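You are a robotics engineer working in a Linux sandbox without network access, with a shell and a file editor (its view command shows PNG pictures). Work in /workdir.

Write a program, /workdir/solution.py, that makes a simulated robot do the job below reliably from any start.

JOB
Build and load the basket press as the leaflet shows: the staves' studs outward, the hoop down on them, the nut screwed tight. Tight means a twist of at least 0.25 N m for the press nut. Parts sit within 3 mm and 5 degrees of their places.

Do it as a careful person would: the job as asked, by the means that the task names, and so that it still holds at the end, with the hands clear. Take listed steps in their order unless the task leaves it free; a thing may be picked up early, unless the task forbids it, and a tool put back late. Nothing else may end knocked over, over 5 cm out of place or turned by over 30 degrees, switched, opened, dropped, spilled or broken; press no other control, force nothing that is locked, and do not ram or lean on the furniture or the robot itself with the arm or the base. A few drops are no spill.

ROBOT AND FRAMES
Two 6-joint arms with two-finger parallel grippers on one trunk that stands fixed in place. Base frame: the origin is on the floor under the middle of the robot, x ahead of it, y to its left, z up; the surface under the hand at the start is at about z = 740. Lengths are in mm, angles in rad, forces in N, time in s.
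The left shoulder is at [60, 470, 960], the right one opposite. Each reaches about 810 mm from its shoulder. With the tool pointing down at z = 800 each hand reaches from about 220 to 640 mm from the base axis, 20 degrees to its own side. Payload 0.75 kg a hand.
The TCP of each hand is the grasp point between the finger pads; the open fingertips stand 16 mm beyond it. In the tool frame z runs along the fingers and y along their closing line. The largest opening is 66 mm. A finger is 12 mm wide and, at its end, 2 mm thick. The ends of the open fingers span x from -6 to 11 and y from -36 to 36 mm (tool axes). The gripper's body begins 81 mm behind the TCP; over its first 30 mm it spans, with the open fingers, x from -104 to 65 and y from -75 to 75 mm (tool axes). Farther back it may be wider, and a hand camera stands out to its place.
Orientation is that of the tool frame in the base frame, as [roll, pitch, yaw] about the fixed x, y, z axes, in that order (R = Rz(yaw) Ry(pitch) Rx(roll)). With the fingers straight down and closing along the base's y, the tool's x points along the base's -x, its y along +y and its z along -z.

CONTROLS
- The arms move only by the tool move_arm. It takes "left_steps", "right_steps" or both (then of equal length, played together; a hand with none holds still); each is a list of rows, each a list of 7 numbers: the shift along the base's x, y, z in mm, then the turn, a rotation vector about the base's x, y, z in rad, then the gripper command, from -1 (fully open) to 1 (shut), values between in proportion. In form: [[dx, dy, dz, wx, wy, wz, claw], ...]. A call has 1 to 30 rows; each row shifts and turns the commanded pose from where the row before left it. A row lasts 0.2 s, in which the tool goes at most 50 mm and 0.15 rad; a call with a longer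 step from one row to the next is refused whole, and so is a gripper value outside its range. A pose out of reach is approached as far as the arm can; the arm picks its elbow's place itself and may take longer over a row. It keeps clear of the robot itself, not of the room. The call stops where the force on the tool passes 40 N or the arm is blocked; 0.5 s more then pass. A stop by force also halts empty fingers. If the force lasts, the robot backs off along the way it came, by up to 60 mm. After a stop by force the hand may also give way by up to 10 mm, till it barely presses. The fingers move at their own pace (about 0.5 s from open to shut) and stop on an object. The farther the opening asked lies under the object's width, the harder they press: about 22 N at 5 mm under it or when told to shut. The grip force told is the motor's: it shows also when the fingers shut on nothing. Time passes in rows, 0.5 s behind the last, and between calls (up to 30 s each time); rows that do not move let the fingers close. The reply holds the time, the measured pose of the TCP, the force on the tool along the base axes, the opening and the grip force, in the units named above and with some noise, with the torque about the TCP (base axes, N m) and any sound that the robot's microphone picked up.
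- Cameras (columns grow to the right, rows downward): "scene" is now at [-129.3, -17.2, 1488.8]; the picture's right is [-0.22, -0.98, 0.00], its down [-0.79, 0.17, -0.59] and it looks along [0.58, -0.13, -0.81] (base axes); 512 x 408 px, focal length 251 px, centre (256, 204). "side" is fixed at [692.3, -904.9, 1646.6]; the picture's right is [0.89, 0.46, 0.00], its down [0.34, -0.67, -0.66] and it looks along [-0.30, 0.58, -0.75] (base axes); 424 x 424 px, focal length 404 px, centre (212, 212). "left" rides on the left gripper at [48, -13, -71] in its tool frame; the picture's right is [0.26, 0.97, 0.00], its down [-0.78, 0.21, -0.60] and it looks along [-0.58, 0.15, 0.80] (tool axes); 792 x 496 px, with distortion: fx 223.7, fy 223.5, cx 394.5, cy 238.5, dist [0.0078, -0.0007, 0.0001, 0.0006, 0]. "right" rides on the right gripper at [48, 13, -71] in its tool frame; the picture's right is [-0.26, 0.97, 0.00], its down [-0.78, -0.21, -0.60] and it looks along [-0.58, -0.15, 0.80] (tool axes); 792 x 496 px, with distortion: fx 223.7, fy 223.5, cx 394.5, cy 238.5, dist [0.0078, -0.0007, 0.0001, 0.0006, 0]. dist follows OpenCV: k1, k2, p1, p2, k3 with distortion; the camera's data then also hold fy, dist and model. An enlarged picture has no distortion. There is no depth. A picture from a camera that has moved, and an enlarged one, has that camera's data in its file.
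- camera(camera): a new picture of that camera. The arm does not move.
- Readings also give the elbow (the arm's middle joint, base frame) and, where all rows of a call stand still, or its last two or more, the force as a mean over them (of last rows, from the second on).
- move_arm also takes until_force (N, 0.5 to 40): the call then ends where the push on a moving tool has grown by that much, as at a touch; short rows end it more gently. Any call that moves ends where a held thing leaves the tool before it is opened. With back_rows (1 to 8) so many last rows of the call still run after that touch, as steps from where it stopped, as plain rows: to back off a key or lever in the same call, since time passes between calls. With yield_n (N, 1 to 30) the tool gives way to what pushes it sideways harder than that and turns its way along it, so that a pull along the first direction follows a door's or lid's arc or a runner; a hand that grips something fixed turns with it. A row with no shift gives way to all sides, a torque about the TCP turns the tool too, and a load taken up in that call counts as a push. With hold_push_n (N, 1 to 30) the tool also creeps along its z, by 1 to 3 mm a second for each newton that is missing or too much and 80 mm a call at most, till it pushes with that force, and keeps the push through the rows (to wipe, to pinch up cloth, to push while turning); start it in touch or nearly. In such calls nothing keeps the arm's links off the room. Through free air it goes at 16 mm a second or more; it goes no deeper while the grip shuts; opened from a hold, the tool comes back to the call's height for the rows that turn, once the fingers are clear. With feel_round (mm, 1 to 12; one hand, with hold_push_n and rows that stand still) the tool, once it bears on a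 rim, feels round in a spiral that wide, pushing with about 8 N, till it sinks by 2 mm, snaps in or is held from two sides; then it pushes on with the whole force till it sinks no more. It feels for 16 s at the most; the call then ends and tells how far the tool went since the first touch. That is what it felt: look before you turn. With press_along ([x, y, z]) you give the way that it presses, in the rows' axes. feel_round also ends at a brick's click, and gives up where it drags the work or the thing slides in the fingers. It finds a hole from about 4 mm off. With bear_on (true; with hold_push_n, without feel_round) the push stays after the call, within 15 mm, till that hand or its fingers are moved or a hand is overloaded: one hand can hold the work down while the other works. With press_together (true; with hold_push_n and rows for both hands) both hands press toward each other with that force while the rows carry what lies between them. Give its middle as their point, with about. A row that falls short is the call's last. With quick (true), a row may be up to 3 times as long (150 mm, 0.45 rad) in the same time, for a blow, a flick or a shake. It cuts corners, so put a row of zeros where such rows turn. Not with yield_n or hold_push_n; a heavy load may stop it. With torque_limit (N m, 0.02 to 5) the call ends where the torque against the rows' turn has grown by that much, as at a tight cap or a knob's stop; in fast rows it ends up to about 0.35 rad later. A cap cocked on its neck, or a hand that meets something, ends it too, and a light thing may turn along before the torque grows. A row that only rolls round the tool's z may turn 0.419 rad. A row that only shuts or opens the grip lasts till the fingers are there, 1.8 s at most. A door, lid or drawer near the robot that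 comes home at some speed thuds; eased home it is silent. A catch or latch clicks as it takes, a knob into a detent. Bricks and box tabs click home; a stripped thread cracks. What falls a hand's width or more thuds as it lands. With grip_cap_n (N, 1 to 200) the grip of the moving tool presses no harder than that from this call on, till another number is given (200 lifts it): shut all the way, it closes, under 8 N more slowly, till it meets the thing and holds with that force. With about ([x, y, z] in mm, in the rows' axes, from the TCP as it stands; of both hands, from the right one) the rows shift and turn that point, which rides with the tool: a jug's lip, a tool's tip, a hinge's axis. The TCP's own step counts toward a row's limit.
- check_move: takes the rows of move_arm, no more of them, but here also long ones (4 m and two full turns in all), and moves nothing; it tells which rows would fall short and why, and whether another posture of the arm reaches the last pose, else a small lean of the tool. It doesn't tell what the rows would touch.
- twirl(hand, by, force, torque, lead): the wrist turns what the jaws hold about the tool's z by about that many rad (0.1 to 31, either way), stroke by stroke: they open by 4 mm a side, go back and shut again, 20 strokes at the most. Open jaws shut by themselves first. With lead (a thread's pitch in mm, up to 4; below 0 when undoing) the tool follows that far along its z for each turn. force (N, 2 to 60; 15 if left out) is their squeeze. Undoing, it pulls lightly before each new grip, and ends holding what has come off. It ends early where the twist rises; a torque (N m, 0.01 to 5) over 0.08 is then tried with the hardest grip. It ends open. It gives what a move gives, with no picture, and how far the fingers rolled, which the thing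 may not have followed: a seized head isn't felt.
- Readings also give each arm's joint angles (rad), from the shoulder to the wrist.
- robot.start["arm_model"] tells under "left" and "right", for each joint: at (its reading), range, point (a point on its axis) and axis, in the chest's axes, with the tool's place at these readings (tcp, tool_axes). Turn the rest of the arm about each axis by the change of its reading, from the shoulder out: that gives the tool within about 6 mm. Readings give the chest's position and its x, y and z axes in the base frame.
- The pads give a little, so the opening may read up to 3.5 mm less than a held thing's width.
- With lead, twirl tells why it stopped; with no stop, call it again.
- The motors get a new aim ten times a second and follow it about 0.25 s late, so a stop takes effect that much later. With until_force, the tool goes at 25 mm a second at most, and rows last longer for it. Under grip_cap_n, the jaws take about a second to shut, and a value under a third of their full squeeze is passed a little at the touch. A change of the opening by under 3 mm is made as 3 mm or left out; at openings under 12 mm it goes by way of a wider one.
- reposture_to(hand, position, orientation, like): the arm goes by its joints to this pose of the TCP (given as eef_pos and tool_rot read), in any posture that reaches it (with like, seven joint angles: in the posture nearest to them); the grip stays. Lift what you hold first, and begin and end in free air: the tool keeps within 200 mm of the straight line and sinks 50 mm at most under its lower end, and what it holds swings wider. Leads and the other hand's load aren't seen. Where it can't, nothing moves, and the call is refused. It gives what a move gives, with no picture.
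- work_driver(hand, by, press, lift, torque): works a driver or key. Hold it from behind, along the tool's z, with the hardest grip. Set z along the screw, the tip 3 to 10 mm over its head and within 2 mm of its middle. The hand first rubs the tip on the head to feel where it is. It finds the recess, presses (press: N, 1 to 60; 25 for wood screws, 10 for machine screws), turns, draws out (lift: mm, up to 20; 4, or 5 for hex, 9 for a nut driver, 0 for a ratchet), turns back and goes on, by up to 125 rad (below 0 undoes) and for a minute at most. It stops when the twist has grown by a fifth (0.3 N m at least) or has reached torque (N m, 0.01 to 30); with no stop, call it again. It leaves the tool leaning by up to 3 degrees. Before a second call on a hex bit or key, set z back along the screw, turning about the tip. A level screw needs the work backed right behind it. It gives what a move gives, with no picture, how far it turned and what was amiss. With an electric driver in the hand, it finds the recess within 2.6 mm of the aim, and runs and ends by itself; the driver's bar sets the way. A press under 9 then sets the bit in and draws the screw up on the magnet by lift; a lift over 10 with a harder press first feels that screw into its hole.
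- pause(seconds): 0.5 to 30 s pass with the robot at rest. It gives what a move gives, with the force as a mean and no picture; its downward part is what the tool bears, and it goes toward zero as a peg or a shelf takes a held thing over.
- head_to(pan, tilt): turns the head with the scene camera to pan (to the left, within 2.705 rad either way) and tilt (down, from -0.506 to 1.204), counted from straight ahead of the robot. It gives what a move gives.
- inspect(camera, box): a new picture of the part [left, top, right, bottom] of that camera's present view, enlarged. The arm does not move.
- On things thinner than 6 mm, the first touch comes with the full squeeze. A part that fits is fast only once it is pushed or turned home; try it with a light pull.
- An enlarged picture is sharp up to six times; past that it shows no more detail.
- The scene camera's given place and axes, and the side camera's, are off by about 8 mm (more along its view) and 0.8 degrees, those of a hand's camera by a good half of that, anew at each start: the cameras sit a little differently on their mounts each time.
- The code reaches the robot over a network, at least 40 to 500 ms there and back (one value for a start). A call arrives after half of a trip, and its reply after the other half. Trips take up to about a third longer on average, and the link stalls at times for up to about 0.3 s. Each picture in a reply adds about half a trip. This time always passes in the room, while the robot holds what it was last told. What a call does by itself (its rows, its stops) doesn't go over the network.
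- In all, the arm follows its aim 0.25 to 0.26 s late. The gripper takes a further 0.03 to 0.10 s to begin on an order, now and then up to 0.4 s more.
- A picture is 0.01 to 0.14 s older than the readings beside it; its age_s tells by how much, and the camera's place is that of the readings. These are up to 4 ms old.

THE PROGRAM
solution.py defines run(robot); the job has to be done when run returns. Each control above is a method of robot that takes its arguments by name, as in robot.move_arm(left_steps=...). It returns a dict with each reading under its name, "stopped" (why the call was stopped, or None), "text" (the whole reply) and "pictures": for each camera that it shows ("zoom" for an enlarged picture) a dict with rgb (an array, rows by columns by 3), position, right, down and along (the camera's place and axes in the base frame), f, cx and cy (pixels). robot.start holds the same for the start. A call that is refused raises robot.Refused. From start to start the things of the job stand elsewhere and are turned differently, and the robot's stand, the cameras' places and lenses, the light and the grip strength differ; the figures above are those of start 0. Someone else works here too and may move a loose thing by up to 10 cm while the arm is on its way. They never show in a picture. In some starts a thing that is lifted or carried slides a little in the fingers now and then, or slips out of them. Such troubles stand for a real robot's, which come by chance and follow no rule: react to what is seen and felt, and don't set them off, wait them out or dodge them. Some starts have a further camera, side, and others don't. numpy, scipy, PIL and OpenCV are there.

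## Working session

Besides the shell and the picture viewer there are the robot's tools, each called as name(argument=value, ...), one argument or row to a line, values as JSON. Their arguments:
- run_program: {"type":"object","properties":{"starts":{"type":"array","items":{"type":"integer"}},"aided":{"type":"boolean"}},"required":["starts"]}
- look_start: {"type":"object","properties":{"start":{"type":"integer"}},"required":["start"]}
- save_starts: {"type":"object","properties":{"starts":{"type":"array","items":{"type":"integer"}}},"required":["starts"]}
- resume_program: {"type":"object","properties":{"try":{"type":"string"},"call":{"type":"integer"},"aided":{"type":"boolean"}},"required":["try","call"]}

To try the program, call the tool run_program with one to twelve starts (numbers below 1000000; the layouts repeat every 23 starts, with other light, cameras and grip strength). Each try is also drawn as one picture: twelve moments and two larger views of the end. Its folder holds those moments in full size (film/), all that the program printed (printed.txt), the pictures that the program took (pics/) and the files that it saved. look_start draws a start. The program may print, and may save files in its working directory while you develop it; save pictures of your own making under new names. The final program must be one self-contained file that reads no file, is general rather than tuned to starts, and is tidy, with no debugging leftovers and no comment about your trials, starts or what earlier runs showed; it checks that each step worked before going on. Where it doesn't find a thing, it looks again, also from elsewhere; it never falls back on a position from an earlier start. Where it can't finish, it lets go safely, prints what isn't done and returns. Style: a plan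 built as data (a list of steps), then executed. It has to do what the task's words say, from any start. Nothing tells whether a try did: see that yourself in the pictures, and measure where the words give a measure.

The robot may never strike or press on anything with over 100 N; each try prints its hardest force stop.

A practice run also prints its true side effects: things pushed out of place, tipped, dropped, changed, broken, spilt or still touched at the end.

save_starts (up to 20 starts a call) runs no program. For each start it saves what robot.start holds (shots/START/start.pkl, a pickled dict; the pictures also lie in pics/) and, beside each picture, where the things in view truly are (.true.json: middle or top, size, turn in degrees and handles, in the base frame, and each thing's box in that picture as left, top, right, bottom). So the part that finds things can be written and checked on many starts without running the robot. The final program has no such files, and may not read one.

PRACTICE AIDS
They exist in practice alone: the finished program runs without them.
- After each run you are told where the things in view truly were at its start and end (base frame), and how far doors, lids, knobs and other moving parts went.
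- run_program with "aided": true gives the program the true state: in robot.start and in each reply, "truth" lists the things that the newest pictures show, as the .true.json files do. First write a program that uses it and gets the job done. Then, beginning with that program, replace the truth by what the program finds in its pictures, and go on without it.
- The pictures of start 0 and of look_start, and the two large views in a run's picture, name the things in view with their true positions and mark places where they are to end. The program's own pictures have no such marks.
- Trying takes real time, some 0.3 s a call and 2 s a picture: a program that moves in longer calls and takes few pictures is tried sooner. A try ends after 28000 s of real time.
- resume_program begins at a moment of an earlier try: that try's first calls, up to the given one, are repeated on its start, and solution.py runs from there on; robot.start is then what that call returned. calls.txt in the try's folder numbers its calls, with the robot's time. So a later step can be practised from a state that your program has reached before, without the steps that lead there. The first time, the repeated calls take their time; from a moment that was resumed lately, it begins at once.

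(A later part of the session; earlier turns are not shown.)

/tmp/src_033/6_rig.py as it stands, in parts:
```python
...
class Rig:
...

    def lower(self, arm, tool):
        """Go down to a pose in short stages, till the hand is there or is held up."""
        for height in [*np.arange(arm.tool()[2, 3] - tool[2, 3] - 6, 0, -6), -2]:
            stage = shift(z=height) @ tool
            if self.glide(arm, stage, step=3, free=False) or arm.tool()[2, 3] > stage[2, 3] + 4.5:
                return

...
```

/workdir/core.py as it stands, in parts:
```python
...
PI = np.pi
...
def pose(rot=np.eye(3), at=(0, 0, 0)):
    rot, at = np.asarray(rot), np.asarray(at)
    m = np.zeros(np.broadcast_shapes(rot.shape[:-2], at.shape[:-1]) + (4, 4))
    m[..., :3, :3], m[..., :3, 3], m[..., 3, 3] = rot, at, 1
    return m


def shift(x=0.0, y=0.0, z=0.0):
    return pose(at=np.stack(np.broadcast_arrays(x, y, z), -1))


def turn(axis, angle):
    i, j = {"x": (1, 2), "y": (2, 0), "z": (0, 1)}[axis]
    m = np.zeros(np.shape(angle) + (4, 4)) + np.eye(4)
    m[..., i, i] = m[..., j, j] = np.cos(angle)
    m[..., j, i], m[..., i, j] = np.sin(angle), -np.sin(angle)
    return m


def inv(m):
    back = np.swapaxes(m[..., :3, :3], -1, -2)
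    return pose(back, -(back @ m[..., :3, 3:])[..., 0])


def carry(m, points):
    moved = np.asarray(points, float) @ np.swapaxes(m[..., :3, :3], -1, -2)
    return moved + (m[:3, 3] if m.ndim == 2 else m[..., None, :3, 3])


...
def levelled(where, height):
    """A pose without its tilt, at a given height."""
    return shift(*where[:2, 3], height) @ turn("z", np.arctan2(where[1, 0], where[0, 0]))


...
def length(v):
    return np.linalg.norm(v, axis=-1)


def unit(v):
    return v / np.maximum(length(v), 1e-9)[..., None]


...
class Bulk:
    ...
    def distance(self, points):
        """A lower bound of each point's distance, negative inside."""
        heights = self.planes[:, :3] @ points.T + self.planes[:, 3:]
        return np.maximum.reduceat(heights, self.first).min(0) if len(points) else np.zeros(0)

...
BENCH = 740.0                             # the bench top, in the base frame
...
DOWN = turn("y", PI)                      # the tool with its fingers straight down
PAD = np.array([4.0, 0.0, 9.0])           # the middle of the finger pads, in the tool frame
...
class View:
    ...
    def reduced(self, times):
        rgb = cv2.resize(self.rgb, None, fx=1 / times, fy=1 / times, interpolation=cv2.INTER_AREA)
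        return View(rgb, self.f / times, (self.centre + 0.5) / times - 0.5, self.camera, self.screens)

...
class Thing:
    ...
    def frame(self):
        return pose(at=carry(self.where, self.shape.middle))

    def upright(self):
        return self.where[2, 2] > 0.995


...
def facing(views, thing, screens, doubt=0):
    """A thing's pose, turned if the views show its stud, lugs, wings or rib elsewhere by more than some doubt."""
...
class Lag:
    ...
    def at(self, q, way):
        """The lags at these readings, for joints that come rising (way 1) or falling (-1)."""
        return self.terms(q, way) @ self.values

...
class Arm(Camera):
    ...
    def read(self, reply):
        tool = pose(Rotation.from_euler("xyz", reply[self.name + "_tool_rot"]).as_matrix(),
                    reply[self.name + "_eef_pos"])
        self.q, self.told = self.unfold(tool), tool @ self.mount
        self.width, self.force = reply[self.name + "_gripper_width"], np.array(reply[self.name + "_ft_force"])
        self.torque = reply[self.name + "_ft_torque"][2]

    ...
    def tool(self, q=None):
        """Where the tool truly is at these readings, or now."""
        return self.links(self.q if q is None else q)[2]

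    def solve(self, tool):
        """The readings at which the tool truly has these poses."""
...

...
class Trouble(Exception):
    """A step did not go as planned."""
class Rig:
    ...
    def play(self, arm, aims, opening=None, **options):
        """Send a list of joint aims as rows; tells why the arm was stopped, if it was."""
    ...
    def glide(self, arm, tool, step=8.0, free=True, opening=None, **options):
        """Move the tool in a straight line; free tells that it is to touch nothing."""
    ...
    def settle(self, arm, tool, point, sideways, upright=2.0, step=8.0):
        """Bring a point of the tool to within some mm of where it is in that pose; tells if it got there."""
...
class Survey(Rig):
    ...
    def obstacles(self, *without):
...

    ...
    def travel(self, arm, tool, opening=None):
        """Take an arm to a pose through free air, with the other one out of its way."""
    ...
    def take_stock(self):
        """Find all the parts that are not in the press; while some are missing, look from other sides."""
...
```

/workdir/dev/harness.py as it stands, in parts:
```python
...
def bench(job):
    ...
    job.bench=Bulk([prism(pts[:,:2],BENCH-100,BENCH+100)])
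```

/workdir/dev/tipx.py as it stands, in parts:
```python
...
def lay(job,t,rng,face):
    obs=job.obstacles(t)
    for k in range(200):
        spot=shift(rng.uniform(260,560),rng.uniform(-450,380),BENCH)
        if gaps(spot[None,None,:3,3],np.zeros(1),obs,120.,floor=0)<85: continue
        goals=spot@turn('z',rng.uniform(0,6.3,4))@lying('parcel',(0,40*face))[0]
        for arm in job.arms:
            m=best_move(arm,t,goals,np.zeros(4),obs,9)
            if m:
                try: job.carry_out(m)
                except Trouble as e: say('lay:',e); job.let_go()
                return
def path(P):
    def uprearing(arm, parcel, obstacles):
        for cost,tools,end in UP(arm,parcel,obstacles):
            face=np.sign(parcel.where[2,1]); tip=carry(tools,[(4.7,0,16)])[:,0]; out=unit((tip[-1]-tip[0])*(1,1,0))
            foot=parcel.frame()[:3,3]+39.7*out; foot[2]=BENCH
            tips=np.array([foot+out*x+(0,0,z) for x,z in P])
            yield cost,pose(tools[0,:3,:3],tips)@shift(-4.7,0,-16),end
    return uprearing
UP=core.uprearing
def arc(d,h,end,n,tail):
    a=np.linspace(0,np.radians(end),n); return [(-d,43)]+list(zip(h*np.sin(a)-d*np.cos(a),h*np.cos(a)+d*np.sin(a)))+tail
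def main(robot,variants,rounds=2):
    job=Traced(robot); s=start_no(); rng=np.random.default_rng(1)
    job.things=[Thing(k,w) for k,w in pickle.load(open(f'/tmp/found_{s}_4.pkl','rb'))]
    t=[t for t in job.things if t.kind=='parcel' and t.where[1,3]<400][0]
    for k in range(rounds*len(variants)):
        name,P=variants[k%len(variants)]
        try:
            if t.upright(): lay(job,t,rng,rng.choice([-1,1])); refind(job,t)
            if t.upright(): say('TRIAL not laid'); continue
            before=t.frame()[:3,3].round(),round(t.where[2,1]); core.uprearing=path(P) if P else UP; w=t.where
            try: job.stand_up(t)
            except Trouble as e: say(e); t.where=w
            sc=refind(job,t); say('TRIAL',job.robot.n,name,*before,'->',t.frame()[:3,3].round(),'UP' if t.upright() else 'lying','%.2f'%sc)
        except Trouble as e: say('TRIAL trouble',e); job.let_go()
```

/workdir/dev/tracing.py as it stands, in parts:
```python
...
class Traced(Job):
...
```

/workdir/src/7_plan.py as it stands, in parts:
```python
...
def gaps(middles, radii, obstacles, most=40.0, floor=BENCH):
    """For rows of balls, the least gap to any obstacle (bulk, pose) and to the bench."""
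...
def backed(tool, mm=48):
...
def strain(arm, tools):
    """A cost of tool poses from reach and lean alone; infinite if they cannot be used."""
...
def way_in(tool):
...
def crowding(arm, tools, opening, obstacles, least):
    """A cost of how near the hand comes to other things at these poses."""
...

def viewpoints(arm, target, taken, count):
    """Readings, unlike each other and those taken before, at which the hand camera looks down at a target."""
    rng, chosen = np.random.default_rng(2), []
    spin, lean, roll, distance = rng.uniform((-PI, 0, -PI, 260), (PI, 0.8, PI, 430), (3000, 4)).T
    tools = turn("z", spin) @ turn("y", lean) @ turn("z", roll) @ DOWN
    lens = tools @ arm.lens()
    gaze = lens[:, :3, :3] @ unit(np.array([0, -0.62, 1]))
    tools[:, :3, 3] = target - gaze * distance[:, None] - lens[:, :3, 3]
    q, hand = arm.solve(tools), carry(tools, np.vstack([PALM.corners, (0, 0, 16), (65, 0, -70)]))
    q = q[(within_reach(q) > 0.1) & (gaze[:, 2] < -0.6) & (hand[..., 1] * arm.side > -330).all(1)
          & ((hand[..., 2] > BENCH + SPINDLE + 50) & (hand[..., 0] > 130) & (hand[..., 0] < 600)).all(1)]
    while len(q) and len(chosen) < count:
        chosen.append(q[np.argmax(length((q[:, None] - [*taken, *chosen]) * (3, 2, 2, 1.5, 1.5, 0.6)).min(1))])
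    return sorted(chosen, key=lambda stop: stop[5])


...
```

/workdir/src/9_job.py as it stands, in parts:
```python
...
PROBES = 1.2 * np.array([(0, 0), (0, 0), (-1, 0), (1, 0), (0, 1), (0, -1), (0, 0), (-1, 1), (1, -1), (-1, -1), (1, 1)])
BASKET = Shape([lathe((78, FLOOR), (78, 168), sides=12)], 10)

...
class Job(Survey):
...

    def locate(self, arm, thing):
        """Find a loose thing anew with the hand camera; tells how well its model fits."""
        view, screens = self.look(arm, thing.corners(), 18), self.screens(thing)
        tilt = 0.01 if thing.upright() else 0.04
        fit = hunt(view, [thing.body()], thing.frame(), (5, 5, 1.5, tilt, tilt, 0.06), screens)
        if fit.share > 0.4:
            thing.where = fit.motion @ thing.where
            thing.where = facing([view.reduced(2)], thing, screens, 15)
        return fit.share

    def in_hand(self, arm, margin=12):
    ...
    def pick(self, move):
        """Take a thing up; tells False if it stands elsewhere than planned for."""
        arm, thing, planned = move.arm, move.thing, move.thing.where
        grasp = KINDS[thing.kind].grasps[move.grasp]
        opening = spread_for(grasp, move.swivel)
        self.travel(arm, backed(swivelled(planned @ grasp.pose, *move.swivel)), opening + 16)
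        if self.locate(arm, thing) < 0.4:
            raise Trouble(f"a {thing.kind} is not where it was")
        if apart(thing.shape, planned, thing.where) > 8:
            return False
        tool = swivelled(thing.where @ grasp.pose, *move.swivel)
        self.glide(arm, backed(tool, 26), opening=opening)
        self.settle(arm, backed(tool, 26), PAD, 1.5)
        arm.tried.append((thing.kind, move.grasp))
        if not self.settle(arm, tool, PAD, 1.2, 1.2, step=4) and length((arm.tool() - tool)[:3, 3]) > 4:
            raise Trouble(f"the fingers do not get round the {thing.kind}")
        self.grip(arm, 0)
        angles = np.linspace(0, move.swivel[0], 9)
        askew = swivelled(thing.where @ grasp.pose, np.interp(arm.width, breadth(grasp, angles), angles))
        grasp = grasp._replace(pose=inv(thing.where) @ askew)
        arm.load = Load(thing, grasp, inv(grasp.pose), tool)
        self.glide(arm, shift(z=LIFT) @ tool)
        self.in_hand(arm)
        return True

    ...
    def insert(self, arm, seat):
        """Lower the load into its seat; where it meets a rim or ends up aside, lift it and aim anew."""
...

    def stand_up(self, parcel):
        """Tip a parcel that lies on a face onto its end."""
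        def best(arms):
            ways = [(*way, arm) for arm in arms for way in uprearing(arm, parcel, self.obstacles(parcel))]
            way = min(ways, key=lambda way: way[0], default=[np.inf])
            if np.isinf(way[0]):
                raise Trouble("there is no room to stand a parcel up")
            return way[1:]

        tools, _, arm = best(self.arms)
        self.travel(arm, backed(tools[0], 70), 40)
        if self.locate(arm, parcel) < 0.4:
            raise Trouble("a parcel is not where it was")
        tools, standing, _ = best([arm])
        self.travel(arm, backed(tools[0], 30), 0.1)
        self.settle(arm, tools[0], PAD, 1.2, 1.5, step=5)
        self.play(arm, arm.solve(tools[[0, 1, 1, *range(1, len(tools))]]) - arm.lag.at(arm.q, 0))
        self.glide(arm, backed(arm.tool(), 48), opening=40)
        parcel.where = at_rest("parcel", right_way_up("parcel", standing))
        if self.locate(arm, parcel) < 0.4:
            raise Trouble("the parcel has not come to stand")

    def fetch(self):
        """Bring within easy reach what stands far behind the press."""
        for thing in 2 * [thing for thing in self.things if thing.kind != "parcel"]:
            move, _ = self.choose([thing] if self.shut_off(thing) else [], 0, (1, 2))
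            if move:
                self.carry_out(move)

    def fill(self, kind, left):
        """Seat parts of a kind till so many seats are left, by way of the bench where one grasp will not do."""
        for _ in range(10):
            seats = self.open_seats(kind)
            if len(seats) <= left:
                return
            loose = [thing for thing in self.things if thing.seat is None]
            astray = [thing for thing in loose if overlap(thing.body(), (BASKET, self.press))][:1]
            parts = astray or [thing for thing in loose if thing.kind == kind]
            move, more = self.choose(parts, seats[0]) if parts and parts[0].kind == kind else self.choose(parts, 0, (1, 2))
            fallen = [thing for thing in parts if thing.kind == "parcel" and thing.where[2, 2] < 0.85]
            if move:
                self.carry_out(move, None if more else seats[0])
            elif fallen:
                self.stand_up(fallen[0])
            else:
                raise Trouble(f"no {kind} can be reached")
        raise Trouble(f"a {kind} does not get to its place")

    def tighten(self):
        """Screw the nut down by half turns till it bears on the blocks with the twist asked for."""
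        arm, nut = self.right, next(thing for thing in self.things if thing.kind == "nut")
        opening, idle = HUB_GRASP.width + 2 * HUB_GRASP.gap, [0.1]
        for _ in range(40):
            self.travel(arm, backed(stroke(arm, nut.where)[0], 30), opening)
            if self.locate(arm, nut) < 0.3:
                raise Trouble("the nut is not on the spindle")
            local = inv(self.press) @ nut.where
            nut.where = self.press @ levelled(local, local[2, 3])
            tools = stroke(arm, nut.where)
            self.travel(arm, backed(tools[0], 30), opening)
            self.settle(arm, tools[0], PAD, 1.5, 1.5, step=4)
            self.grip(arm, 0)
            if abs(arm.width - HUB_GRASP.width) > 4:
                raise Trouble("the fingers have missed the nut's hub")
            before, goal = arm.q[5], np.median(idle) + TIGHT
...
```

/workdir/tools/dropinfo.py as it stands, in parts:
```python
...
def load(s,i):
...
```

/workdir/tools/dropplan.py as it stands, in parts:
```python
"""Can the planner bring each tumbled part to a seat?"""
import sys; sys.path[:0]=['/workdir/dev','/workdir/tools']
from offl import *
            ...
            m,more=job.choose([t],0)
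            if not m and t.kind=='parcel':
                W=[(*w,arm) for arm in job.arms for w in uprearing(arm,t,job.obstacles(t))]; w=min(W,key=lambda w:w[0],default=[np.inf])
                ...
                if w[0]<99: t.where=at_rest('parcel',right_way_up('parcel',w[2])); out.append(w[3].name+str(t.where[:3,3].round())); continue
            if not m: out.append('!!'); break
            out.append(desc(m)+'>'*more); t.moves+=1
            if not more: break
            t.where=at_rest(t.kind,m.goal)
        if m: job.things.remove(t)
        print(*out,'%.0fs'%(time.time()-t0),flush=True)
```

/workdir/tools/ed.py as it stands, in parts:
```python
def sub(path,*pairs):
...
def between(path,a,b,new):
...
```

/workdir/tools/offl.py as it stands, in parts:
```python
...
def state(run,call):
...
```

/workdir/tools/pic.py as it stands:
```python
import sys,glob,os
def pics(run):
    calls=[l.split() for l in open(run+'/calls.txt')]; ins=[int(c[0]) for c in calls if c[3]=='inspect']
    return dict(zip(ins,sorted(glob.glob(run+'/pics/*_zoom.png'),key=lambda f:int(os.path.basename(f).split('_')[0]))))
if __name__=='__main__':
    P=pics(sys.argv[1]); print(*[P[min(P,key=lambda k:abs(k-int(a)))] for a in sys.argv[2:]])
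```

```bash
cd /workdir && cat runs/037_start54/log.txt | grep -vE "locate|in_hand|grip" | cut -c1-220
```

```text
restored /workdir/runs/034_start54/state_0446_921.4.pkl 0
the parcel has not come to stand
TRIAL 458 slow out [250. 253. 757.] -1 -> [243. 247. 758.] lying 0.67
TRIAL 469 fast out [243. 247. 758.] -1 -> [271. 281. 780.] UP 0.68
lay: the parcel does not stand where it was set down
TRIAL 505 faster [273. 152. 758.] -1 -> [288.  96. 780.] UP 0.69
lay: the parcel does not stand where it was set down
the parcel has not come to stand
TRIAL 552 slow out [331. 149. 758.] 1 -> [331. 147. 758.] lying 0.58
   STOPPED 557 stopped in row 11 (left hand): the force on the tool passed its limit at 42 N (the readings are from after the stop); the commanded pose is now the measured one
the parcel has not come to stand
TRIAL 563 fast out [331. 147. 758.] 1 -> [338. 127. 758.] lying 0.56
TRIAL 574 faster [338. 127. 758.] 1 -> [345. 185. 780.] UP 0.73
lay: the parcel does not stand where it was set down
the parcel has not come to stand
TRIAL 610 slow out [325. 225. 758.] -1 -> [325. 225. 758.] lying 0.67
the parcel has not come to stand
TRIAL 621 fast out [325. 225. 758.] -1 -> [325. 225. 758.] lying 0.68
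   STOPPED 627 stopped in row 9 (left hand): the force on the tool passed its limit at 48 N (the readings are from after the stop); the commanded pose is now the measured one
TRIAL 633 faster [325. 225. 758.] -1 -> [285. 246. 780.] UP 0.68
```

```bash
cd /workdir && cat > /tmp/e.py <<'E'
import sys; sys.path.insert(0,'/workdir/tools')
from ed import *
between('7_plan.py','def uprearing(','def viewpoints(','''def uprearing(arm, parcel, obstacles):
    """Ways (cost, tool poses, end pose) to stand a lying parcel up: a fingertip bears on its top near one end and
    flicks it over that end's lower edge."""
    face = np.sign(parcel.where[2, 1])
    for end in (-1, 1):
        foot = parcel.where @ pose(np.array([(0, end * face, 0), (0, 0, face), (end, 0, 0)]),
                                   (0, -18.2 * face, 39.7 * (1 + end)))
        tipped = foot @ turn("y", np.linspace(0, 1, 6) * np.arccos(-foot[2, 0]))
        places, points = tipped @ inv(foot) @ parcel.where, parcel.shape.points[::4]
        room = gaps(carry(places, points), np.zeros(len(points)), obstacles, 15.0, floor=0)
        if foot[2, 0] > 0.15 or room[1:].min() < min(2, room[0] - 1):
            continue
        tips = np.vstack([carry(foot, (-11, 0, 37.5)), *carry(tipped[1:-1], [(-11, 0, 37.5)]),
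                          carry(levelled(foot, foot[2, 3]), (52, 0, 24))])
        for lean, aside, spin in product((0.25, 0.5, 0.75), np.arange(-3, 4) * 0.25, np.arange(4) * PI / 2):
            hand = levelled(foot, 0) @ turn("x", aside) @ turn("y", lean) @ turn("z", spin) @ DOWN
            tools = pose(hand[:3, :3], tips) @ shift(-4.7, 0, -16)
            cost = strain(arm, tools).max() + 0.1 * (15 - room[1:].min())
            if cost < np.inf:
                yield cost + crowding(arm, np.vstack([way_in(tools[0]), tools]), 0, obstacles, 8), tools, places[-1]


''')
sub('9_job.py','''        self.settle(arm, tools[0], PAD, 1.2, 1.5, step=5)
        self.play(arm, arm.solve(tools[[0, 1, 1, *range(1, len(tools))]]) - arm.lag.at(arm.q, 0))
''','''        if not self.settle(arm, shift(z=5) @ tools[0], PAD, 2, 2, step=5):
            raise Trouble("the fingertip does not get to the parcel")
        self.glide(arm, shift(z=-BEAR[0]) @ tools[0], step=4, free=False)
        path = arm.solve(tools)
        self.play(arm, path[1:] - path[0] + arm.aim)
''','BASKET = ','BEAR = [5]\nBASKET = ')
E
python3 /tmp/e.py && bash tools/build.sh && python3 - <<'E'
s=open('/workdir/dev/tipx.py').read()
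i=s.index('def path(P)'); j=s.index('def main')
s=s[:i]+'''play=Traced.play
def p(s,arm,aims,*a,**k):
    if sys._getframe(1).f_code.co_name!='stand_up': return play(s,arm,aims,*a,**k)
    tip=carry(arm.tool(),(4.7,0,16)); F=arm.force; T=arm.tool(); q=arm.q
    r=play(s,arm,aims,*a,**k); end=carry(arm.tool(),(4.7,0,16))
    say('   press',arm.name,'tip z %.1f'%(tip[2]-BENCH),'F',F,'axis',T[:3,2].round(2),'x',T[:3,0].round(1),'went',(end-tip).round(),'q',q.round(1),r or '')
    return r
Traced.play=p
'''+s[j:]
s=s.replace("core.uprearing=path(P) if P else UP;","core.BEAR[0]=P;")
open('/workdir/dev/tipx.py','w').write(s)
E
cat > solution.py <<'E'
import sys
sys.path.insert(0,'/workdir/dev')
from tipx import *
def run(robot): main(robot,[('4',4),('7',7)],7)
E
python3 -c "import solution"
```

```text
(no output)
```

resume_program(
  try="029_start54",
  call=446,
)

```text
start 54: the program ran to its end; ended at 1366 s after 196 calls; force stops 2, the hardest at 51 N; side effects: bp stave on the floor; bp nut was dropped, not set down; bp pulp was dropped, not set down; bp hoop was dropped, not set down; picture: runs/038_start54/film.png
truly, at the start (base frame, mm): oak stave middle [597.0, 382.0, 792.0], turned -80.0 degrees; oak stave middle [576.0, 171.0, 792.0], turned -54.0 degrees; oak stave middle [618.0, -59.0, 747.0], turned -81.0 degrees; oak stave middle [250.0, -28.0, 792.0], turned 175.0 degrees; oak stave middle [607.0, 111.0, 792.0], turned 131.0 degrees; oak stave middle [573.0, 12.0, 792.0], turned 145.0 degrees; oak stave middle [630.0, 281.0, 792.0], turned 20.0 degrees; oak stave middle [437.0, 72.0, 792.0], turned -179.0 degrees; iron hoop middle [545.0, -263.0, 748.0], turned 81.0 degrees; pomace parcel middle [328.0, 188.0, 780.0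], turned -178.0 degrees; half board middle [333.0, -197.0, 753.0], turned -117.0 degrees; press block middle [318.0, -573.0, 753.0], turned -124.0 degrees; pomace parcel middle [281.0, 308.0, 780.0], turned 128.0 degrees; half board middle [372.0, -336.0, 753.0], turned 122.0 degrees; press block middle [473.0, -415.0, 753.0], turned -51.0 degrees; press nut middle [373.0, 313.0, 756.0], turned -2.0 degrees
truly, at the end (base frame, mm): oak stave middle [597.0, 382.0, 792.0], turned -80.0 degrees; oak stave middle [240.0, -15.0, 746.0], turned -61.0 degrees; oak stave middle [615.0, -64.0, 747.0], turned -55.0 degrees; oak stave middle [606.0, 109.0, 792.0], turned 131.0 degrees; oak stave middle [273.0, -206.0, 792.0], turned 90.0 degrees; oak stave middle [418.0, 90.0, 773.0], turned -90.0 degrees; oak stave middle [438.0, 72.0, 792.0], turned -179.0 degrees; iron hoop middle [543.0, -265.0, 748.0], turned 82.0 degrees; pomace parcel middle [253.0, 464.0, 758.0], turned 2.0 degrees; half board middle [216.0, -523.0, 753.0], turned -91.0 degrees; press block middle [469.0, -567.0, 753.0], turned -106.0 degrees; pomace parcel middle [327.0, 223.0, 758.0], turned 72.0 degrees; half board middle [397.0, -321.0, 753.0], turned 125.0 degrees; press block middle [475.0, -181.0, 753.0], turned -73.0 degrees; press nut middle [320.0, -30.0, 756.0], turned -169.0 degrees; stave holder middle [480.0, 230.0, 752.0], turned -90.0 degrees
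```

```bash
cd /workdir && cat runs/038_start54/log.txt | grep -vE "locate|in_hand|grip|^lay: the parcel does|has not come" | cut -c1-220
```

```text
restored /workdir/runs/034_start54/state_0446_921.4.pkl 0
   STOPPED 453 stopped in row 4 (left hand): the force on the tool passed its limit at 44 N (the readings are from after the stop); the commanded pose is now the measured one
   press left tip z 39.8 F [-6.3  5.8 30.2] axis [-0.16 -0.2  -0.97] x [-0.6 -0.8  0.3] went [13. 16. -2.] q [-0.6  0.2  2.3 -0.4  0.7 -1. ] stopped in row 4 (left hand): the force on the tool passed its limit at 44 N (t
TRIAL 459 4 [250. 253. 757.] -1 -> [263. 273. 780.] UP 0.70
   press left tip z 39.7 F [-0.8  2.6 21.2] axis [-0.05  0.23 -0.97] x [-0.2  0.9  0.2] went [ 10. -53. -29.] q [-1.   0.6  1.6  0.1  1.2  0.3] 
TRIAL 496 7 [274. 151. 758.] -1 -> [271. 166. 758.] lying 0.68
   press left tip z 39.5 F [-4.5  5.  17. ] axis [-0.06  0.25 -0.97] x [-0.2  0.9  0.3] went [ 14. -57. -24.] q [-1.   0.6  1.6  0.1  1.2  0.3] 
TRIAL 509 4 [271. 166. 758.] -1 -> [271. 179. 758.] lying 0.69
   press left tip z 40.1 F [-3.4  3.9 23. ] axis [-0.03  0.24 -0.97] x [-0.2  1.   0.2] went [  6. -56. -28.] q [-1.   0.6  1.7  0.1  1.1  0.4] 
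TRIAL 522 7 [271. 179. 758.] -1 -> [269. 192. 758.] lying 0.70
   press left tip z 39.8 F [-5.4  5.  16.9] axis [-0.03  0.24 -0.97] x [-0.1  1.   0.2] went [ 10. -58. -24.] q [-1.   0.5  1.8  0.1  1.1  0.4] 
TRIAL 535 4 [269. 192. 758.] -1 -> [277. 143. 780.] UP 0.70
   STOPPED 571 stopped in row 5 (left hand): the force on the tool passed its limit at 51 N (the readings are from after the stop); the commanded pose is now the measured one
   press left tip z 39.6 F [-5.4  7.7 21.2] axis [-0.07 -0.24 -0.97] x [-0.3 -0.9  0.3] went [ 7. 17. -3.] q [-0.7  0.4  2.  -0.4  0.7 -1.6] stopped in row 5 (left hand): the force on the tool passed its limit at 51 N (t
TRIAL 577 7 [329. 150. 758.] 1 -> [326. 136. 758.] lying 0.57
   press left tip z 39.7 F [-5.7  6.  16.6] axis [-0.09 -0.24 -0.97] x [-0.3 -0.9  0.3] went [ 21.  57. -16.] q [-0.7  0.5  1.9 -0.3  0.7 -1.6] 
TRIAL 589 4 [326. 136. 758.] 1 -> [347. 191. 780.] UP 0.72
there is no room to stand a parcel up
TRIAL 618 7 [326. 222. 758.] -1 -> [325. 222. 758.] lying 0.72
there is no room to stand a parcel up
TRIAL 622 4 [325. 222. 758.] -1 -> [325. 222. 758.] lying 0.67
there is no room to stand a parcel up
TRIAL 626 7 [325. 222. 758.] -1 -> [325. 222. 758.] lying 0.71
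there is no room to stand a parcel up
TRIAL 630 4 [325. 222. 758.] -1 -> [325. 223. 758.] lying 0.69
there is no room to stand a parcel up
TRIAL 634 7 [325. 223. 758.] -1 -> [325. 222. 758.] lying 0.70
there is no room to stand a parcel up
TRIAL 638 4 [325. 222. 758.] -1 -> [326. 222. 758.] lying 0.71
there is no room to stand a parcel up
TRIAL 642 7 [326. 222. 758.] -1 -> [325. 222. 758.] lying 0.72
```

```bash
cd /workdir && cat > /tmp/e.py <<'E'
import sys; sys.path.insert(0,'/workdir/tools')
from ed import *
between('7_plan.py','def uprearing(','def viewpoints(','''def flicks(thing):
    """Ways (cost, fingertip's path, part's poses) to stand up a lying parcel, over the lower edge of an end."""
    face = np.sign(thing.where[2, 1])
    for end in (-1, 1) if thing.kind == "parcel" and abs(thing.where[2, 1]) > 0.85 else ():
        foot = thing.where @ pose(np.array([(0, end * face, 0), (0, 0, face), (end, 0, 0)]),
                                  (0, -18.2 * face, 39.7 * (1 + end)))
        tipped = foot @ turn("y", np.array(ARC[0]) * np.arccos(-foot[2, 0]))
        if foot[2, 0] < 0.15:
            path = [*carry(tipped[:-1], [(-ARC[1], 0, 39.5)]), carry(levelled(foot, foot[2, 3]), ARC[2])]
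            yield 0, np.vstack(path), tipped @ inv(foot) @ thing.where


ARC = [(0, .2, .4, .6, .8, 1), 11, (48, 0, 24)]


def shoves(thing):
    """Like flicks: ways to push a part along the bench."""
    middle, corners = thing.frame()[:3, 3], thing.corners()
    for along in turn("z", np.arange(16) * PI / 8)[:, :3, 0] if corners[:, 2].min() < BENCH + 10 else ():
        path = np.outer(np.linspace(-22, 45, 16) + ((corners - middle) @ along).min(), along) + (*middle[:2], BENCH + 15)
        yield 5, path, pose(at=np.outer(np.arange(4) * 15, along)) @ thing.where


def best_nudge(arms, thing, obstacles):
    """The best way to move a part with the shut fingers' tip: cost, part, arm, and the tool's poses."""
    best, points = (np.inf, thing, None, None), thing.shape.points[::4]
    for cost, path, places in [*flicks(thing), *shoves(thing)]:
        room = gaps(carry(places, points), np.zeros(len(points)), obstacles, 60.0, floor=0)
        if room[1:].min() < min(2, room[0] - 1):
            continue
        heading = turn("z", np.arctan2(*(path[-1] - path[0])[1::-1]))
        for arm, lean, aside, spin in product(arms, np.arange(4) * 0.25, np.arange(-3, 4) * 0.25, np.arange(4) * PI / 2):
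            hand = heading @ turn("x", aside) @ turn("y", -lean if cost else lean) @ turn("z", spin) @ DOWN
            tools = pose(hand[:3, :3], path) @ shift(-4.7, 0, -16)
            total = cost + strain(arm, tools).max() + 0.05 * (60 - room[-1]) + (lean == 0)
            if total < best[0]:
                total += crowding(arm, np.vstack([way_in(tools[0]), tools]), 0, obstacles, 7)
                best = min(best, (total, thing, arm, tools), key=lambda way: way[0])
    return best


''')
between('9_job.py','    def stand_up(','    def fetch(','''    def nudge(self, parts):
        """Where none of some parts can be taken as it lies, stand one up or push it into the open."""
        def planned(arms, things):
            ways = [best_nudge(arms, thing, self.obstacles(thing)) for thing in things]
            if all(np.isinf(way[0]) for way in ways):
                raise Trouble("no part for this step can be reached")
            return min(ways, key=lambda way: way[0])[1:]

        thing, arm, tools = planned(self.arms, parts)
        self.travel(arm, backed(tools[0], 70), 40)
        self.expect(arm, thing)
        _, _, tools = planned([arm], [thing])
        self.travel(arm, backed(tools[0], 48), 0.1)
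        if not self.settle(arm, shift(z=5) @ tools[0], PAD, 2, 2, step=5):
            raise Trouble(f"the fingertips do not get to the {thing.kind}")
        self.lower(arm, shift(z=-5) @ tools[0], 2)
        path = arm.solve(tools)
        self.play(arm, path[1:] - path[0] + arm.aim)
        self.glide(arm, backed(arm.tool(), 48))
        self.take_stock()

''')
sub('9_job.py','BEAR = [5]\n','',
'''            fallen = [thing for thing in parts if thing.kind == "parcel" and thing.where[2, 2] < 0.85]
''','',
'''            elif fallen:
                self.stand_up(fallen[0])
            else:
                raise Trouble(f"no {kind} can be reached")
''','''            else:
                self.nudge(parts)
''',
'''    def locate(self, arm, thing):
        """Find a loose thing anew with the hand camera; tells how well its model fits."""
''','''    def locate(self, arm, thing, least=0.4):
        """Find a loose thing anew with the hand camera."""
''',
'''        if fit.share > 0.4:
            thing.where = fit.motion @ thing.where
            thing.where = facing([view.reduced(2)], thing, screens, 15)
        return fit.share
''','''        if fit.share < least:
            raise Trouble(f"a {thing.kind} is not where it should be")
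        if fit.share > 0.4:
            thing.where = fit.motion @ thing.where
            thing.where = facing([view.reduced(2)], thing, screens, 15)
''',
'''        if self.locate(arm, thing) < 0.4:
            raise Trouble(f"a {thing.kind} is not where it was")
''','''        self.locate(arm, thing)
''',
'''        if self.locate(arm, thing) < 0.4:
            raise Trouble(f"the {thing.kind} does not stand where it was set down")
''','''        self.locate(arm, thing)
''',
'''            if self.locate(arm, nut) < 0.3:
                raise Trouble("the nut is not on the spindle")
''','''            self.locate(arm, nut, 0.3)
''','self.expect(arm, thing)','self.locate(arm, thing)')
sub('6_rig.py','''    def lower(self, arm, tool):
        """Go down to a pose in short stages, till the hand is there or is held up."""
        for height in [*np.arange(arm.tool()[2, 3] - tool[2, 3] - 6, 0, -6), -2]:
            stage = shift(z=height) @ tool
            if self.glide(arm, stage, step=3, free=False) or arm.tool()[2, 3] > stage[2, 3] + 4.5:
''','''    def lower(self, arm, tool, stage=6):
        """Go down to a pose in stages of some mm, till the hand is there or is held up."""
        for height in [*np.arange(arm.tool()[2, 3] - tool[2, 3] - stage, 0, -stage), -2]:
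            goal = shift(z=height) @ tool
            if self.glide(arm, goal, step=3, free=False) or arm.tool()[2, 3] > goal[2, 3] + 1.5 + stage / 2:
''')
s=open('/workdir/dev/tipx.py').read()
s=s.replace("'stand_up'","'nudge'").replace("job.stand_up(t)","job.nudge([t])").replace("core.BEAR[0]=P;","core.ARC[:]=P; job.take_stock=lambda:None;")
s=s.replace("if gaps(spot[None,None,:3,3],np.zeros(1),obs,120.,floor=0)<85: continue","if gaps(spot[None,None,:3,3],np.zeros(1),obs,120.,floor=0)<70: continue")
s=s.replace("    t=[t for t in job.things if t.kind=='parcel' and t.where[1,3]<400][0]","    t=[t for t in job.things if t.kind=='parcel' and t.where[1,3]<400 and not t.upright()][-1]")
open('/workdir/dev/tipx.py','w').write(s)
s=open('/workdir/tools/dropplan.py').read()
i=s.index("            if not m and t.kind=='parcel'"); j=s.index("            if not m: out")
s=s[:i]+'''            if not m:
                c,_,arm,tools=best_nudge(job.arms,t,job.obstacles(t))
                if c<99:
                    d=(tools[-1]-tools[0])[:3,3]; out.append('%s %s %.1f %s'%('SHOVE' if len(tools)>9 else 'FLICK',arm.name,c,d.round()))
                    if len(tools)>9: t.where=shift(*unit(d)*45)@t.where; continue
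                    m=1; break
'''+s[j:]
open('/workdir/tools/dropplan.py','w').write(s)
E
python3 /tmp/e.py && bash tools/build.sh
(K="nut parcel" OMP_NUM_THREADS=1 timeout 570 python3 tools/dropplan.py 52:4 54:4 > /tmp/a.txt 2>&1 ) & (K="nut parcel" OMP_NUM_THREADS=1 timeout 570 python3 tools/dropplan.py 101:4 102:4 > /tmp/b.txt 2>&1); wait; cat /tmp/a.txt /tmp/b.txt
```

```text
52 parcel [360.  52. 768.] up [ 0.7 -0.7  0. ] !! 2s
54 parcel [254. 466. 757.] up [ 0. -1. -0.] FLICK left 1.3 [  2. -59. -16.] 2s
54 parcel [250. 253. 757.] up [ 0. -1.  0.] FLICK left 0.0 [ 38.  46. -15.] 2s
54 nut [318. -30. 757.] up [ 0.1  0.8 -0.6] !! 10s
101 nut [ 418. -129.  818.] up [-0.3  1.   0. ] !! 7s
101 parcel [363. -79. 762.] up [-0.  1.  0.] !! 2s
101 parcel [259. 119. 757.] up [ 0. -1. -0.] FLICK left 0.0 [ 45. -37. -16.] 2s
102 parcel [ 543. -295.  759.] up [-0.  1.  0.] FLICK right 3.7 [ 49.  32. -16.] 2s
102 nut [225. -14. 756.] up [-0.1 -0.8 -0.6] nuL59/32/32:11.6>> nuL59/28/46:7.9> nuR26/0/0:0.5 15s
```

View /tmp/found_101_4.jpg

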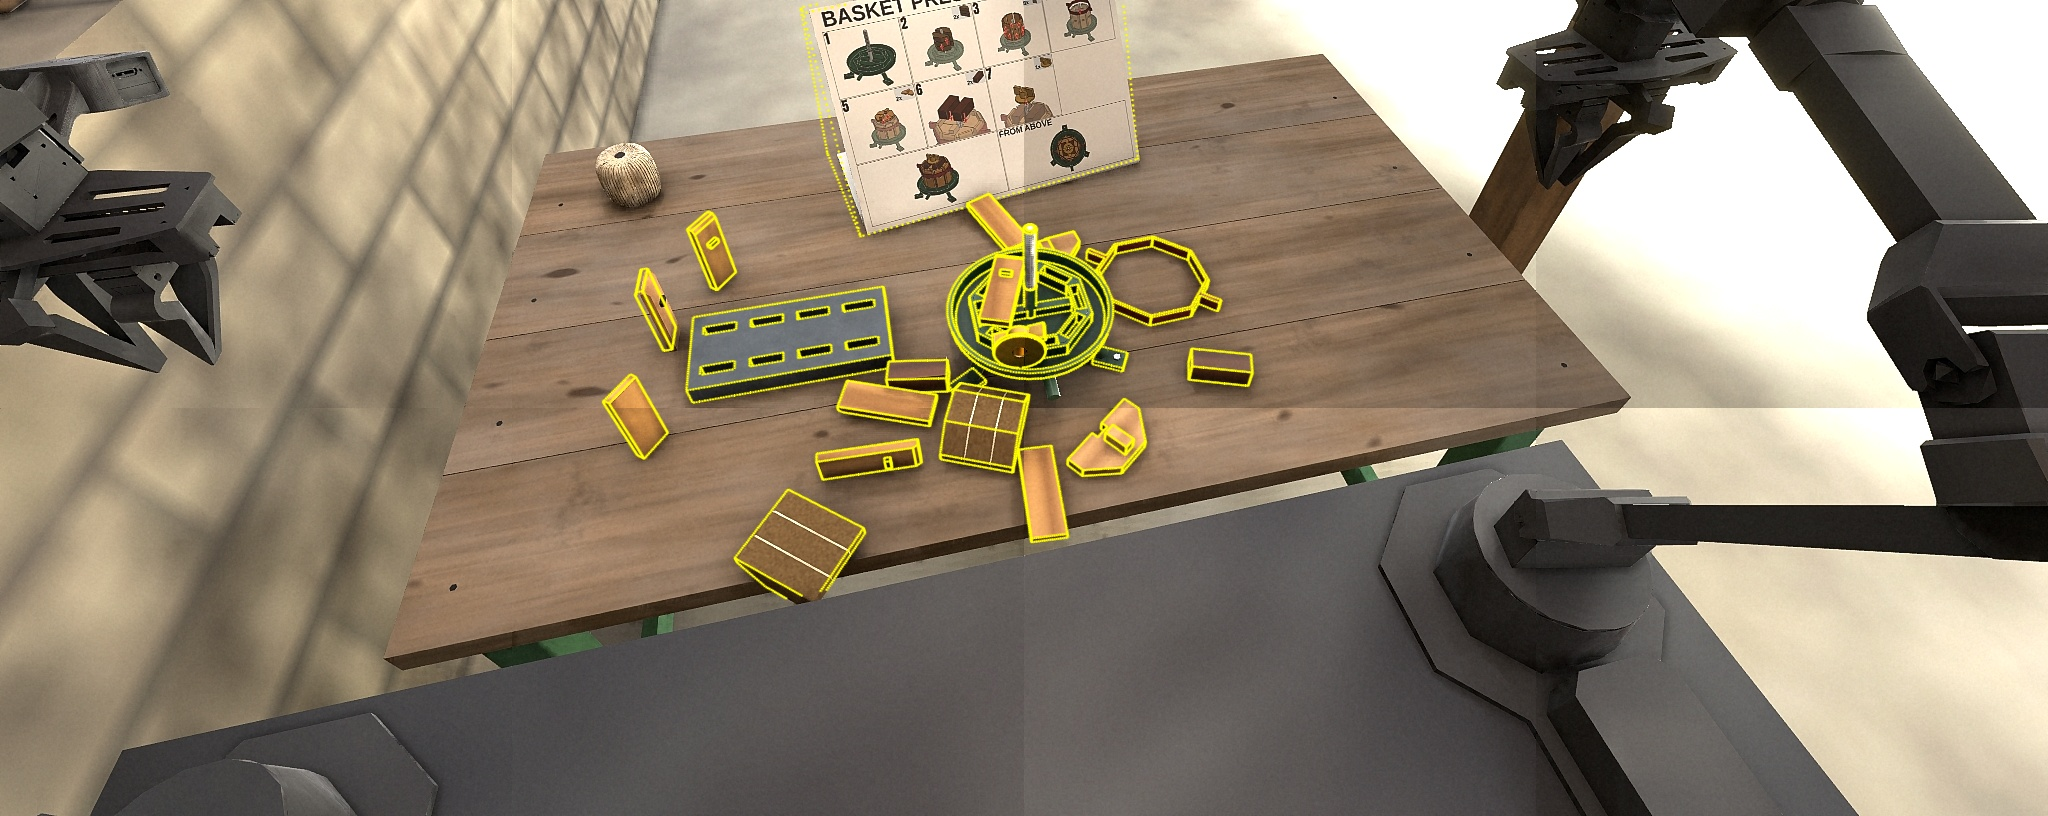

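```bash
cd /workdir && cat > /tmp/dbg.py <<'E'
import sys; sys.path[:0]=['/workdir/dev','/workdir/tools']
from offl import *
for s,kind,xy in ((52,'parcel',(360,52)),(54,'nut',(318,-30)),(101,'parcel',(363,-79))):
  for alone in (0,1):
    job=state(f'runs/029_start{s}',9999); job.things=[Thing(k,w) for k,w in pickle.load(open(f'/tmp/found_{s}_4.pkl','rb'))]
    t=min(job.things,key=lambda t:length(t.frame()[:2,3]-xy))
    if alone: job.things=[u for u in job.things if u is t or u.upright()]
    obs=job.obstacles(t); pts=t.shape.points[::4]; print(s,kind,alone,'best %.1f'%best_nudge(job.arms,t,obs)[0])
    if alone:
      for cost,path,places in [*flicks(t),*shoves(t)]:
        room=gaps(carry(places,pts),np.zeros(len(pts)),obs,60.,floor=0); print('   ',cost,unit(path[-1]-path[0]).round(1),room.round(),'tip gap %.0f'%gaps(path[:,None],np.zeros(1),obs,floor=0).min())
E
python3 /tmp/dbg.py
```

```text
52 parcel 0 best inf
52 parcel 1 best 8.0
    5 [1. 0. 0.] [ -1.  -6. -11. -11.] tip gap 2
    5 [0.9 0.4 0. ] [ -1.  -5. -11. -11.] tip gap -7
    5 [0.7 0.7 0. ] [ -1.  -2. -11. -11.] tip gap -15
    5 [0.4 0.9 0. ] [-1.  3. -2. -8.] tip gap -15
    5 [0. 1. 0.] [-1.  4.  9.  9.] tip gap 5
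    5 [-0.4  0.9  0. ] [-1. -2. -3. -2.] tip gap 26
    5 [-0.7  0.7  0. ] [ -1.  -8. -12.  -7.] tip gap 16
    5 [-0.9  0.4  0. ] [ -1. -12. -16. -10.] tip gap -6
    5 [-1.  0.  0.] [ -1. -15. -16. -17.] tip gap -9
    5 [-0.9 -0.4  0. ] [ -1. -15. -16. -17.] tip gap 0
    5 [-0.7 -0.7  0. ] [ -1. -14. -15. -14.] tip gap 8
    5 [-0.4 -0.9  0. ] [ -1. -11. -17.  -8.] tip gap 33
    5 [ 0. -1.  0.] [ -1.  -6. -11. -15.] tip gap 29
    5 [ 0.4 -0.9  0. ] [-1. -0.  1.  1.] tip gap 25
    5 [ 0.7 -0.7  0. ] [ -1.  -2.  -6. -10.] tip gap 16
    5 [ 0.9 -0.4  0. ] [ -1.  -5. -10. -10.] tip gap 9
54 nut 0 best inf
54 nut 1 best inf
    5 [1. 0. 0.] [  1. -10. -20. -27.] tip gap 19
    5 [0.9 0.4 0. ] [  1.  -7. -15. -22.] tip gap 22
    5 [0.7 0.7 0. ] [ 1. -3. -8. -9.] tip gap 23
    5 [0.4 0.9 0. ] [1. 1. 1. 5.] tip gap 23
    5 [0. 1. 0.] [ 1.  6. 10. 18.] tip gap 23
    5 [-0.4  0.9  0. ] [ 1.  9. 19. 29.] tip gap 17
    5 [-0.7  0.7  0. ] [ 1. 12. 22. 31.] tip gap 2
    5 [-0.9  0.4  0. ] [ 1. 12. 16. 24.] tip gap -10
    5 [-1.  0.  0.] [ 1.  8. 14. 17.] tip gap -9
    5 [-0.9 -0.4  0. ] [1. 3. 4. 9.] tip gap 1
    5 [-0.7 -0.7  0. ] [ 1. -2. -4.  2.] tip gap 16
    5 [-0.4 -0.9  0. ] [ 1. -5. -5.  2.] tip gap 23
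    5 [ 0. -1.  0.] [ 1. -7. -2. -1.] tip gap 23
    5 [ 0.4 -0.9  0. ] [  1.  -6. -10. -15.] tip gap 23
    5 [ 0.7 -0.7  0. ] [  1.  -9. -18. -26.] tip gap 22
    5 [ 0.9 -0.4  0. ] [  1. -11. -22. -31.] tip gap 21
101 parcel 0 best inf
101 parcel 1 best 7.9
    0 [-0.4 -0.9 -0.3] [ 0.  7. -3. -5. -5. -5.] tip gap 18
    0 [ 0.4  0.9 -0.2] [ 0. -1. -5. -3.  1.  1.] tip gap 34
    5 [1. 0. 0.] [  0.   0.  -8. -17.] tip gap 40
    5 [0.9 0.4 0. ] [ 0. -0. -5. -9.] tip gap 40
    5 [0.7 0.7 0. ] [ 0. -0. -9. -5.] tip gap 20
    5 [0.4 0.9 0. ] [ 0.  0. -6. -9.] tip gap 23
    5 [0. 1. 0.] [0. 0. 0. 4.] tip gap 23
    5 [-0.4  0.9  0. ] [ 0.  0.  9. 14.] tip gap 9
    5 [-0.7  0.7  0. ] [ 0.  3. 13. 22.] tip gap -8
    5 [-0.9  0.4  0. ] [ 0.  3. 12. 24.] tip gap -0
    5 [-1.  0.  0.] [ 0.  3. 16. 20.] tip gap 8
    5 [-0.9 -0.4  0. ] [ 0.  5. 11. 17.] tip gap -1
    5 [-0.7 -0.7  0. ] [ 0.  4.  8. 11.] tip gap 11
    5 [-0.4 -0.9  0. ] [0. 2. 3. 4.] tip gap 25
    5 [ 0. -1.  0.] [ 0.  1. -1. -2.] tip gap 34
    5 [ 0.4 -0.9  0. ] [  0.   0.  -4. -13.] tip gap 40
    5 [ 0.7 -0.7  0. ] [  0.   0.  -9. -17.] tip gap 40
    5 [ 0.9 -0.4  0. ] [  0.  -0. -10. -19.] tip gap 40
```

```bash
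cd /workdir && cat > /tmp/e.py <<'E'
import sys; sys.path.insert(0,'/workdir/tools')
from ed import *
sub('7_plan.py','def best_nudge(arms, thing, obstacles):','def best_nudge(arms, thing, obstacles, bench):',
'''        if room[1:].min() < min(2, room[0] - 1):
            continue
        heading''','''        outside = bench.distance(carry(places, thing.shape.middle[None])[:, 0])
        if room[1:].min() < min(2, room[0] - 1) or outside[-1] > max(0, outside[0] - 10):
            continue
        heading''')
sub('9_job.py','best_nudge(arms, thing, self.obstacles(thing))','best_nudge(arms, thing, self.obstacles(thing), self.bench)')
s=open('/workdir/tools/dropplan.py').read().replace('job.obstacles(t))\n                if c','job.obstacles(t),job.bench)\n                if c'); open('/workdir/tools/dropplan.py','w').write(s)
s=open('/workdir/dev/tipx.py').read()
s=s.replace("if gaps(spot[None,None,:3,3],np.zeros(1),obs,120.,floor=0)<70: continue","if gaps(spot[None,None,:3,3],np.zeros(1),obs,120.,floor=0)<70 or job.bench.distance(spot[None,:3,3])>-60: continue")
s=s.replace("rng.uniform(-450,380)","rng.uniform(-600,100)").replace("t.where[1,3]<400 and not t.upright()][-1]","t.where[1,3]<400 and not t.upright() and t.where[0,3]<330][-1]")
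open('/workdir/dev/tipx.py','w').write(s)
E
python3 /tmp/e.py && bash tools/build.sh
cat > solution.py <<'E'
import sys
sys.path.insert(0,'/workdir/dev')
from tipx import *
def run(robot): main(robot,[('A',[(0,.2,.4,.6,.8,1),11,(48,0,24)]),('B',[(0,.2,.5,.8,1),11,(50,0,24)])],6)
E
python3 -c "import solution"
```

```text
(no output)
```

resume_program(
  try="029_start101",
  call=434,
)

```text
start 101: the program crashed; ended at 1194 s after 102 calls; force stops 0; side effects: none; picture: runs/039_start101/film.png
truly, at the start (base frame, mm): oak stave middle [567.0, -67.0, 792.0], turned 53.0 degrees; oak stave middle [298.0, 75.0, 792.0], turned -101.0 degrees; oak stave middle [642.0, -179.0, 792.0], turned 126.0 degrees; oak stave middle [341.0, 141.0, 792.0], turned 168.0 degrees; oak stave middle [430.0, 285.0, 792.0], turned 143.0 degrees; oak stave middle [664.0, 216.0, 792.0], turned -39.0 degrees; oak stave middle [406.0, -23.0, 792.0], turned 159.0 degrees; oak stave middle [598.0, 337.0, 792.0], turned -18.0 degrees; iron hoop middle [546.0, -390.0, 748.0], turned 30.0 degrees; pomace parcel middle [400.0, 53.0, 780.0], turned -87.0 degrees; half board middle [335.0, -164.0, 753.0], turned 110.0 degrees; press block middle [342.0, -621.0, 753.0], turned -4.0 degrees; pomace parcel middle [353.0, 285.0, 780.0], turned 108.0 degrees; half board middle [434.0, -598.0, 753.0], turned -103.0 degrees; press block middle [352.0, -376.0, 753.0], turned 164.0 degrees; press nut middle [315.0, -6.0, 756.0], turned 64.0 degrees
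truly, at the end (base frame, mm): oak stave middle [506.0, -124.0, 813.0], turned -112.0 degrees; oak stave middle [276.0, -117.0, 746.0], turned -95.0 degrees; oak stave middle [684.0, -151.0, 746.0], turned 112.0 degrees; oak stave middle [345.0, 51.0, 758.0], turned -172.0 degrees; oak stave middle [430.0, 285.0, 792.0], turned 143.0 degrees; oak stave middle [663.0, 217.0, 792.0], turned -39.0 degrees; oak stave middle [420.0, 27.0, 746.0], turned 160.0 degrees; oak stave middle [574.0, 270.0, 792.0], turned -2.0 degrees; iron hoop middle [538.0, -324.0, 748.0], turned 48.0 degrees; pomace parcel middle [365.0, -76.0, 762.0], turned -23.0 degrees; half board middle [316.0, -207.0, 753.0], turned 127.0 degrees; press block middle [445.0, -12.0, 757.0], turned -101.0 degrees; pomace parcel middle [394.0, -525.0, 758.0], turned 155.0 degrees; half board middle [611.0, -201.0, 753.0], turned 98.0 degrees; press block middle [383.0, -354.0, 753.0], turned 160.0 degrees; press nut middle [421.0, -125.0, 818.0], turned -101.0 degrees
Traceback (most recent call last):
  File "/workdir/dev/tipx.py", line 18, in lay
    try: job.carry_out(m)
         ~~~~~~~~~~~~~^^^
  File "/workdir/core.py", line 1796, in carry_out
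    self.set_down(move.arm, move.goal)
    ~~~~~~~~~~~~~^^^^^^^^^^^^^^^^^^^^^
  File "/workdir/core.py", line 1742, in set_down
    self.locate(arm, thing)
    ~~~~~~~~~~~^^^^^^^^^^^^
  File "/workdir/dev/tracing.py", line 61, in g
    try: r=f(s,*a,**k)
           ~^^^^^^^^^^
  File "/workdir/core.py", line 1638, in locate
    raise Trouble(f"a {thing.kind} is not where it should be")
core.Trouble: a parcel is not where it should be

During handling of the above exception, another exception occurred:

Traceback (most recent call last):
  File "solution.py", line 4, in run
    def run(robot): main(robot,[('A',[(0,.2,.4,.6,.8,1),11,(48,0,24)]),('B',[(0,.2,.5,.8,1),11,(50,0,24)])],6)
                    ~~~~^^^^^^^^^^^^^^^^^^^^^^^^^^^^^^^^^^^^^^^^^^^^^^^^^^^^^^^^^^^^^^^^^^^^^^^^^^^^^^^^^^^^^^
  File "/workdir/dev/tipx.py", line 36, in main
    if t.upright(): lay(job,t,rng,rng.choice([-1,1])); refind(job,t)
                    ~~~^^^^^^^^^^^^^^^^^^^^^^^^^^^^^^
  File "/workdir/dev/tipx.py", line 19, in lay
    except Trouble as e: say('lay:',e); job.let_go()
                                        ~~~~~~~~~~^^
  File "/workdir/dev/tracing.py", line 133, in _let_go
    s.dump(); Job.let_go(s)
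    ~~~~~~^^
  File "/workdir/dev/tracing.py", line 46, in dump
    with open('state_%04d_%.1f.pkl'%(r.n,r.time),'wb') as f: P(f).dump(d)
                                                             ~~~~~~~~~^^^
AttributeError: Can't get local object 'main.<locals>.<lambda>'
```

```bash
cd /workdir && cat runs/039_start101/log.txt | grep -vE "locate|in_hand|grip|^lay: a parcel is not|has not come" | cut -c1-170
```

```text
restored /workdir/runs/029_start101/state_0434_952.4.pkl 1
   press left tip z 39.4 F [-1.7  4.7  7.9] axis [ 0.3   0.38 -0.88] x [-0.6 -0.7 -0.5] went [ 41. -37. -22.] q [-1.2  0.7  1.5  0.5  1.2 -2.4] 
TRIAL 449 A [259. 119. 757.] -1 -> [259. 118. 758.] lying 0.67
   press left tip z 8.4 F [ 0.5 -0.8  0.9] axis [-0.15  0.5  -0.85] x [-0.8 -0.6 -0.2] went [ 31.  45. -11.] q [-1.2  1.   1.1  0.1  1.6 -2. ] 
TRIAL 466 B [259. 118. 758.] -1 -> [285. 145. 758.] lying 0.55
   press left tip z 8.1 F [-0.8  3.3  1.3] axis [ 0.01  0.35 -0.94] x [-0.7 -0.6 -0.2] went [40. 42. -6.] q [-1.2  0.7  1.5  0.2  1.2 -2. ] 
TRIAL 482 A [285. 145. 758.] -1 -> [319. 180. 758.] lying 0.56
   press left tip z 5.5 F [-1.4  2.9  1.6] axis [ 0.24  0.25 -0.94] x [-0.1  1.   0.2] went [-6. 59. -3.] q [-1.1  0.8  1.5  0.4  1.   0.2] 
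TRIAL 499 B [319. 180. 758.] -1 -> [324. 223. 758.] lying 0.57
   press left tip z 39.1 F [-1.6  2.8 10.7] axis [-0.16  0.19 -0.97] x [-0.6  0.7  0.2] went [ 36. -43. -22.] q [-0.8  0.6  1.7  0.1  1.1  0.1] 
TRIAL 513 A [324. 223. 758.] -1 -> [361. 181. 780.] UP 0.58
```

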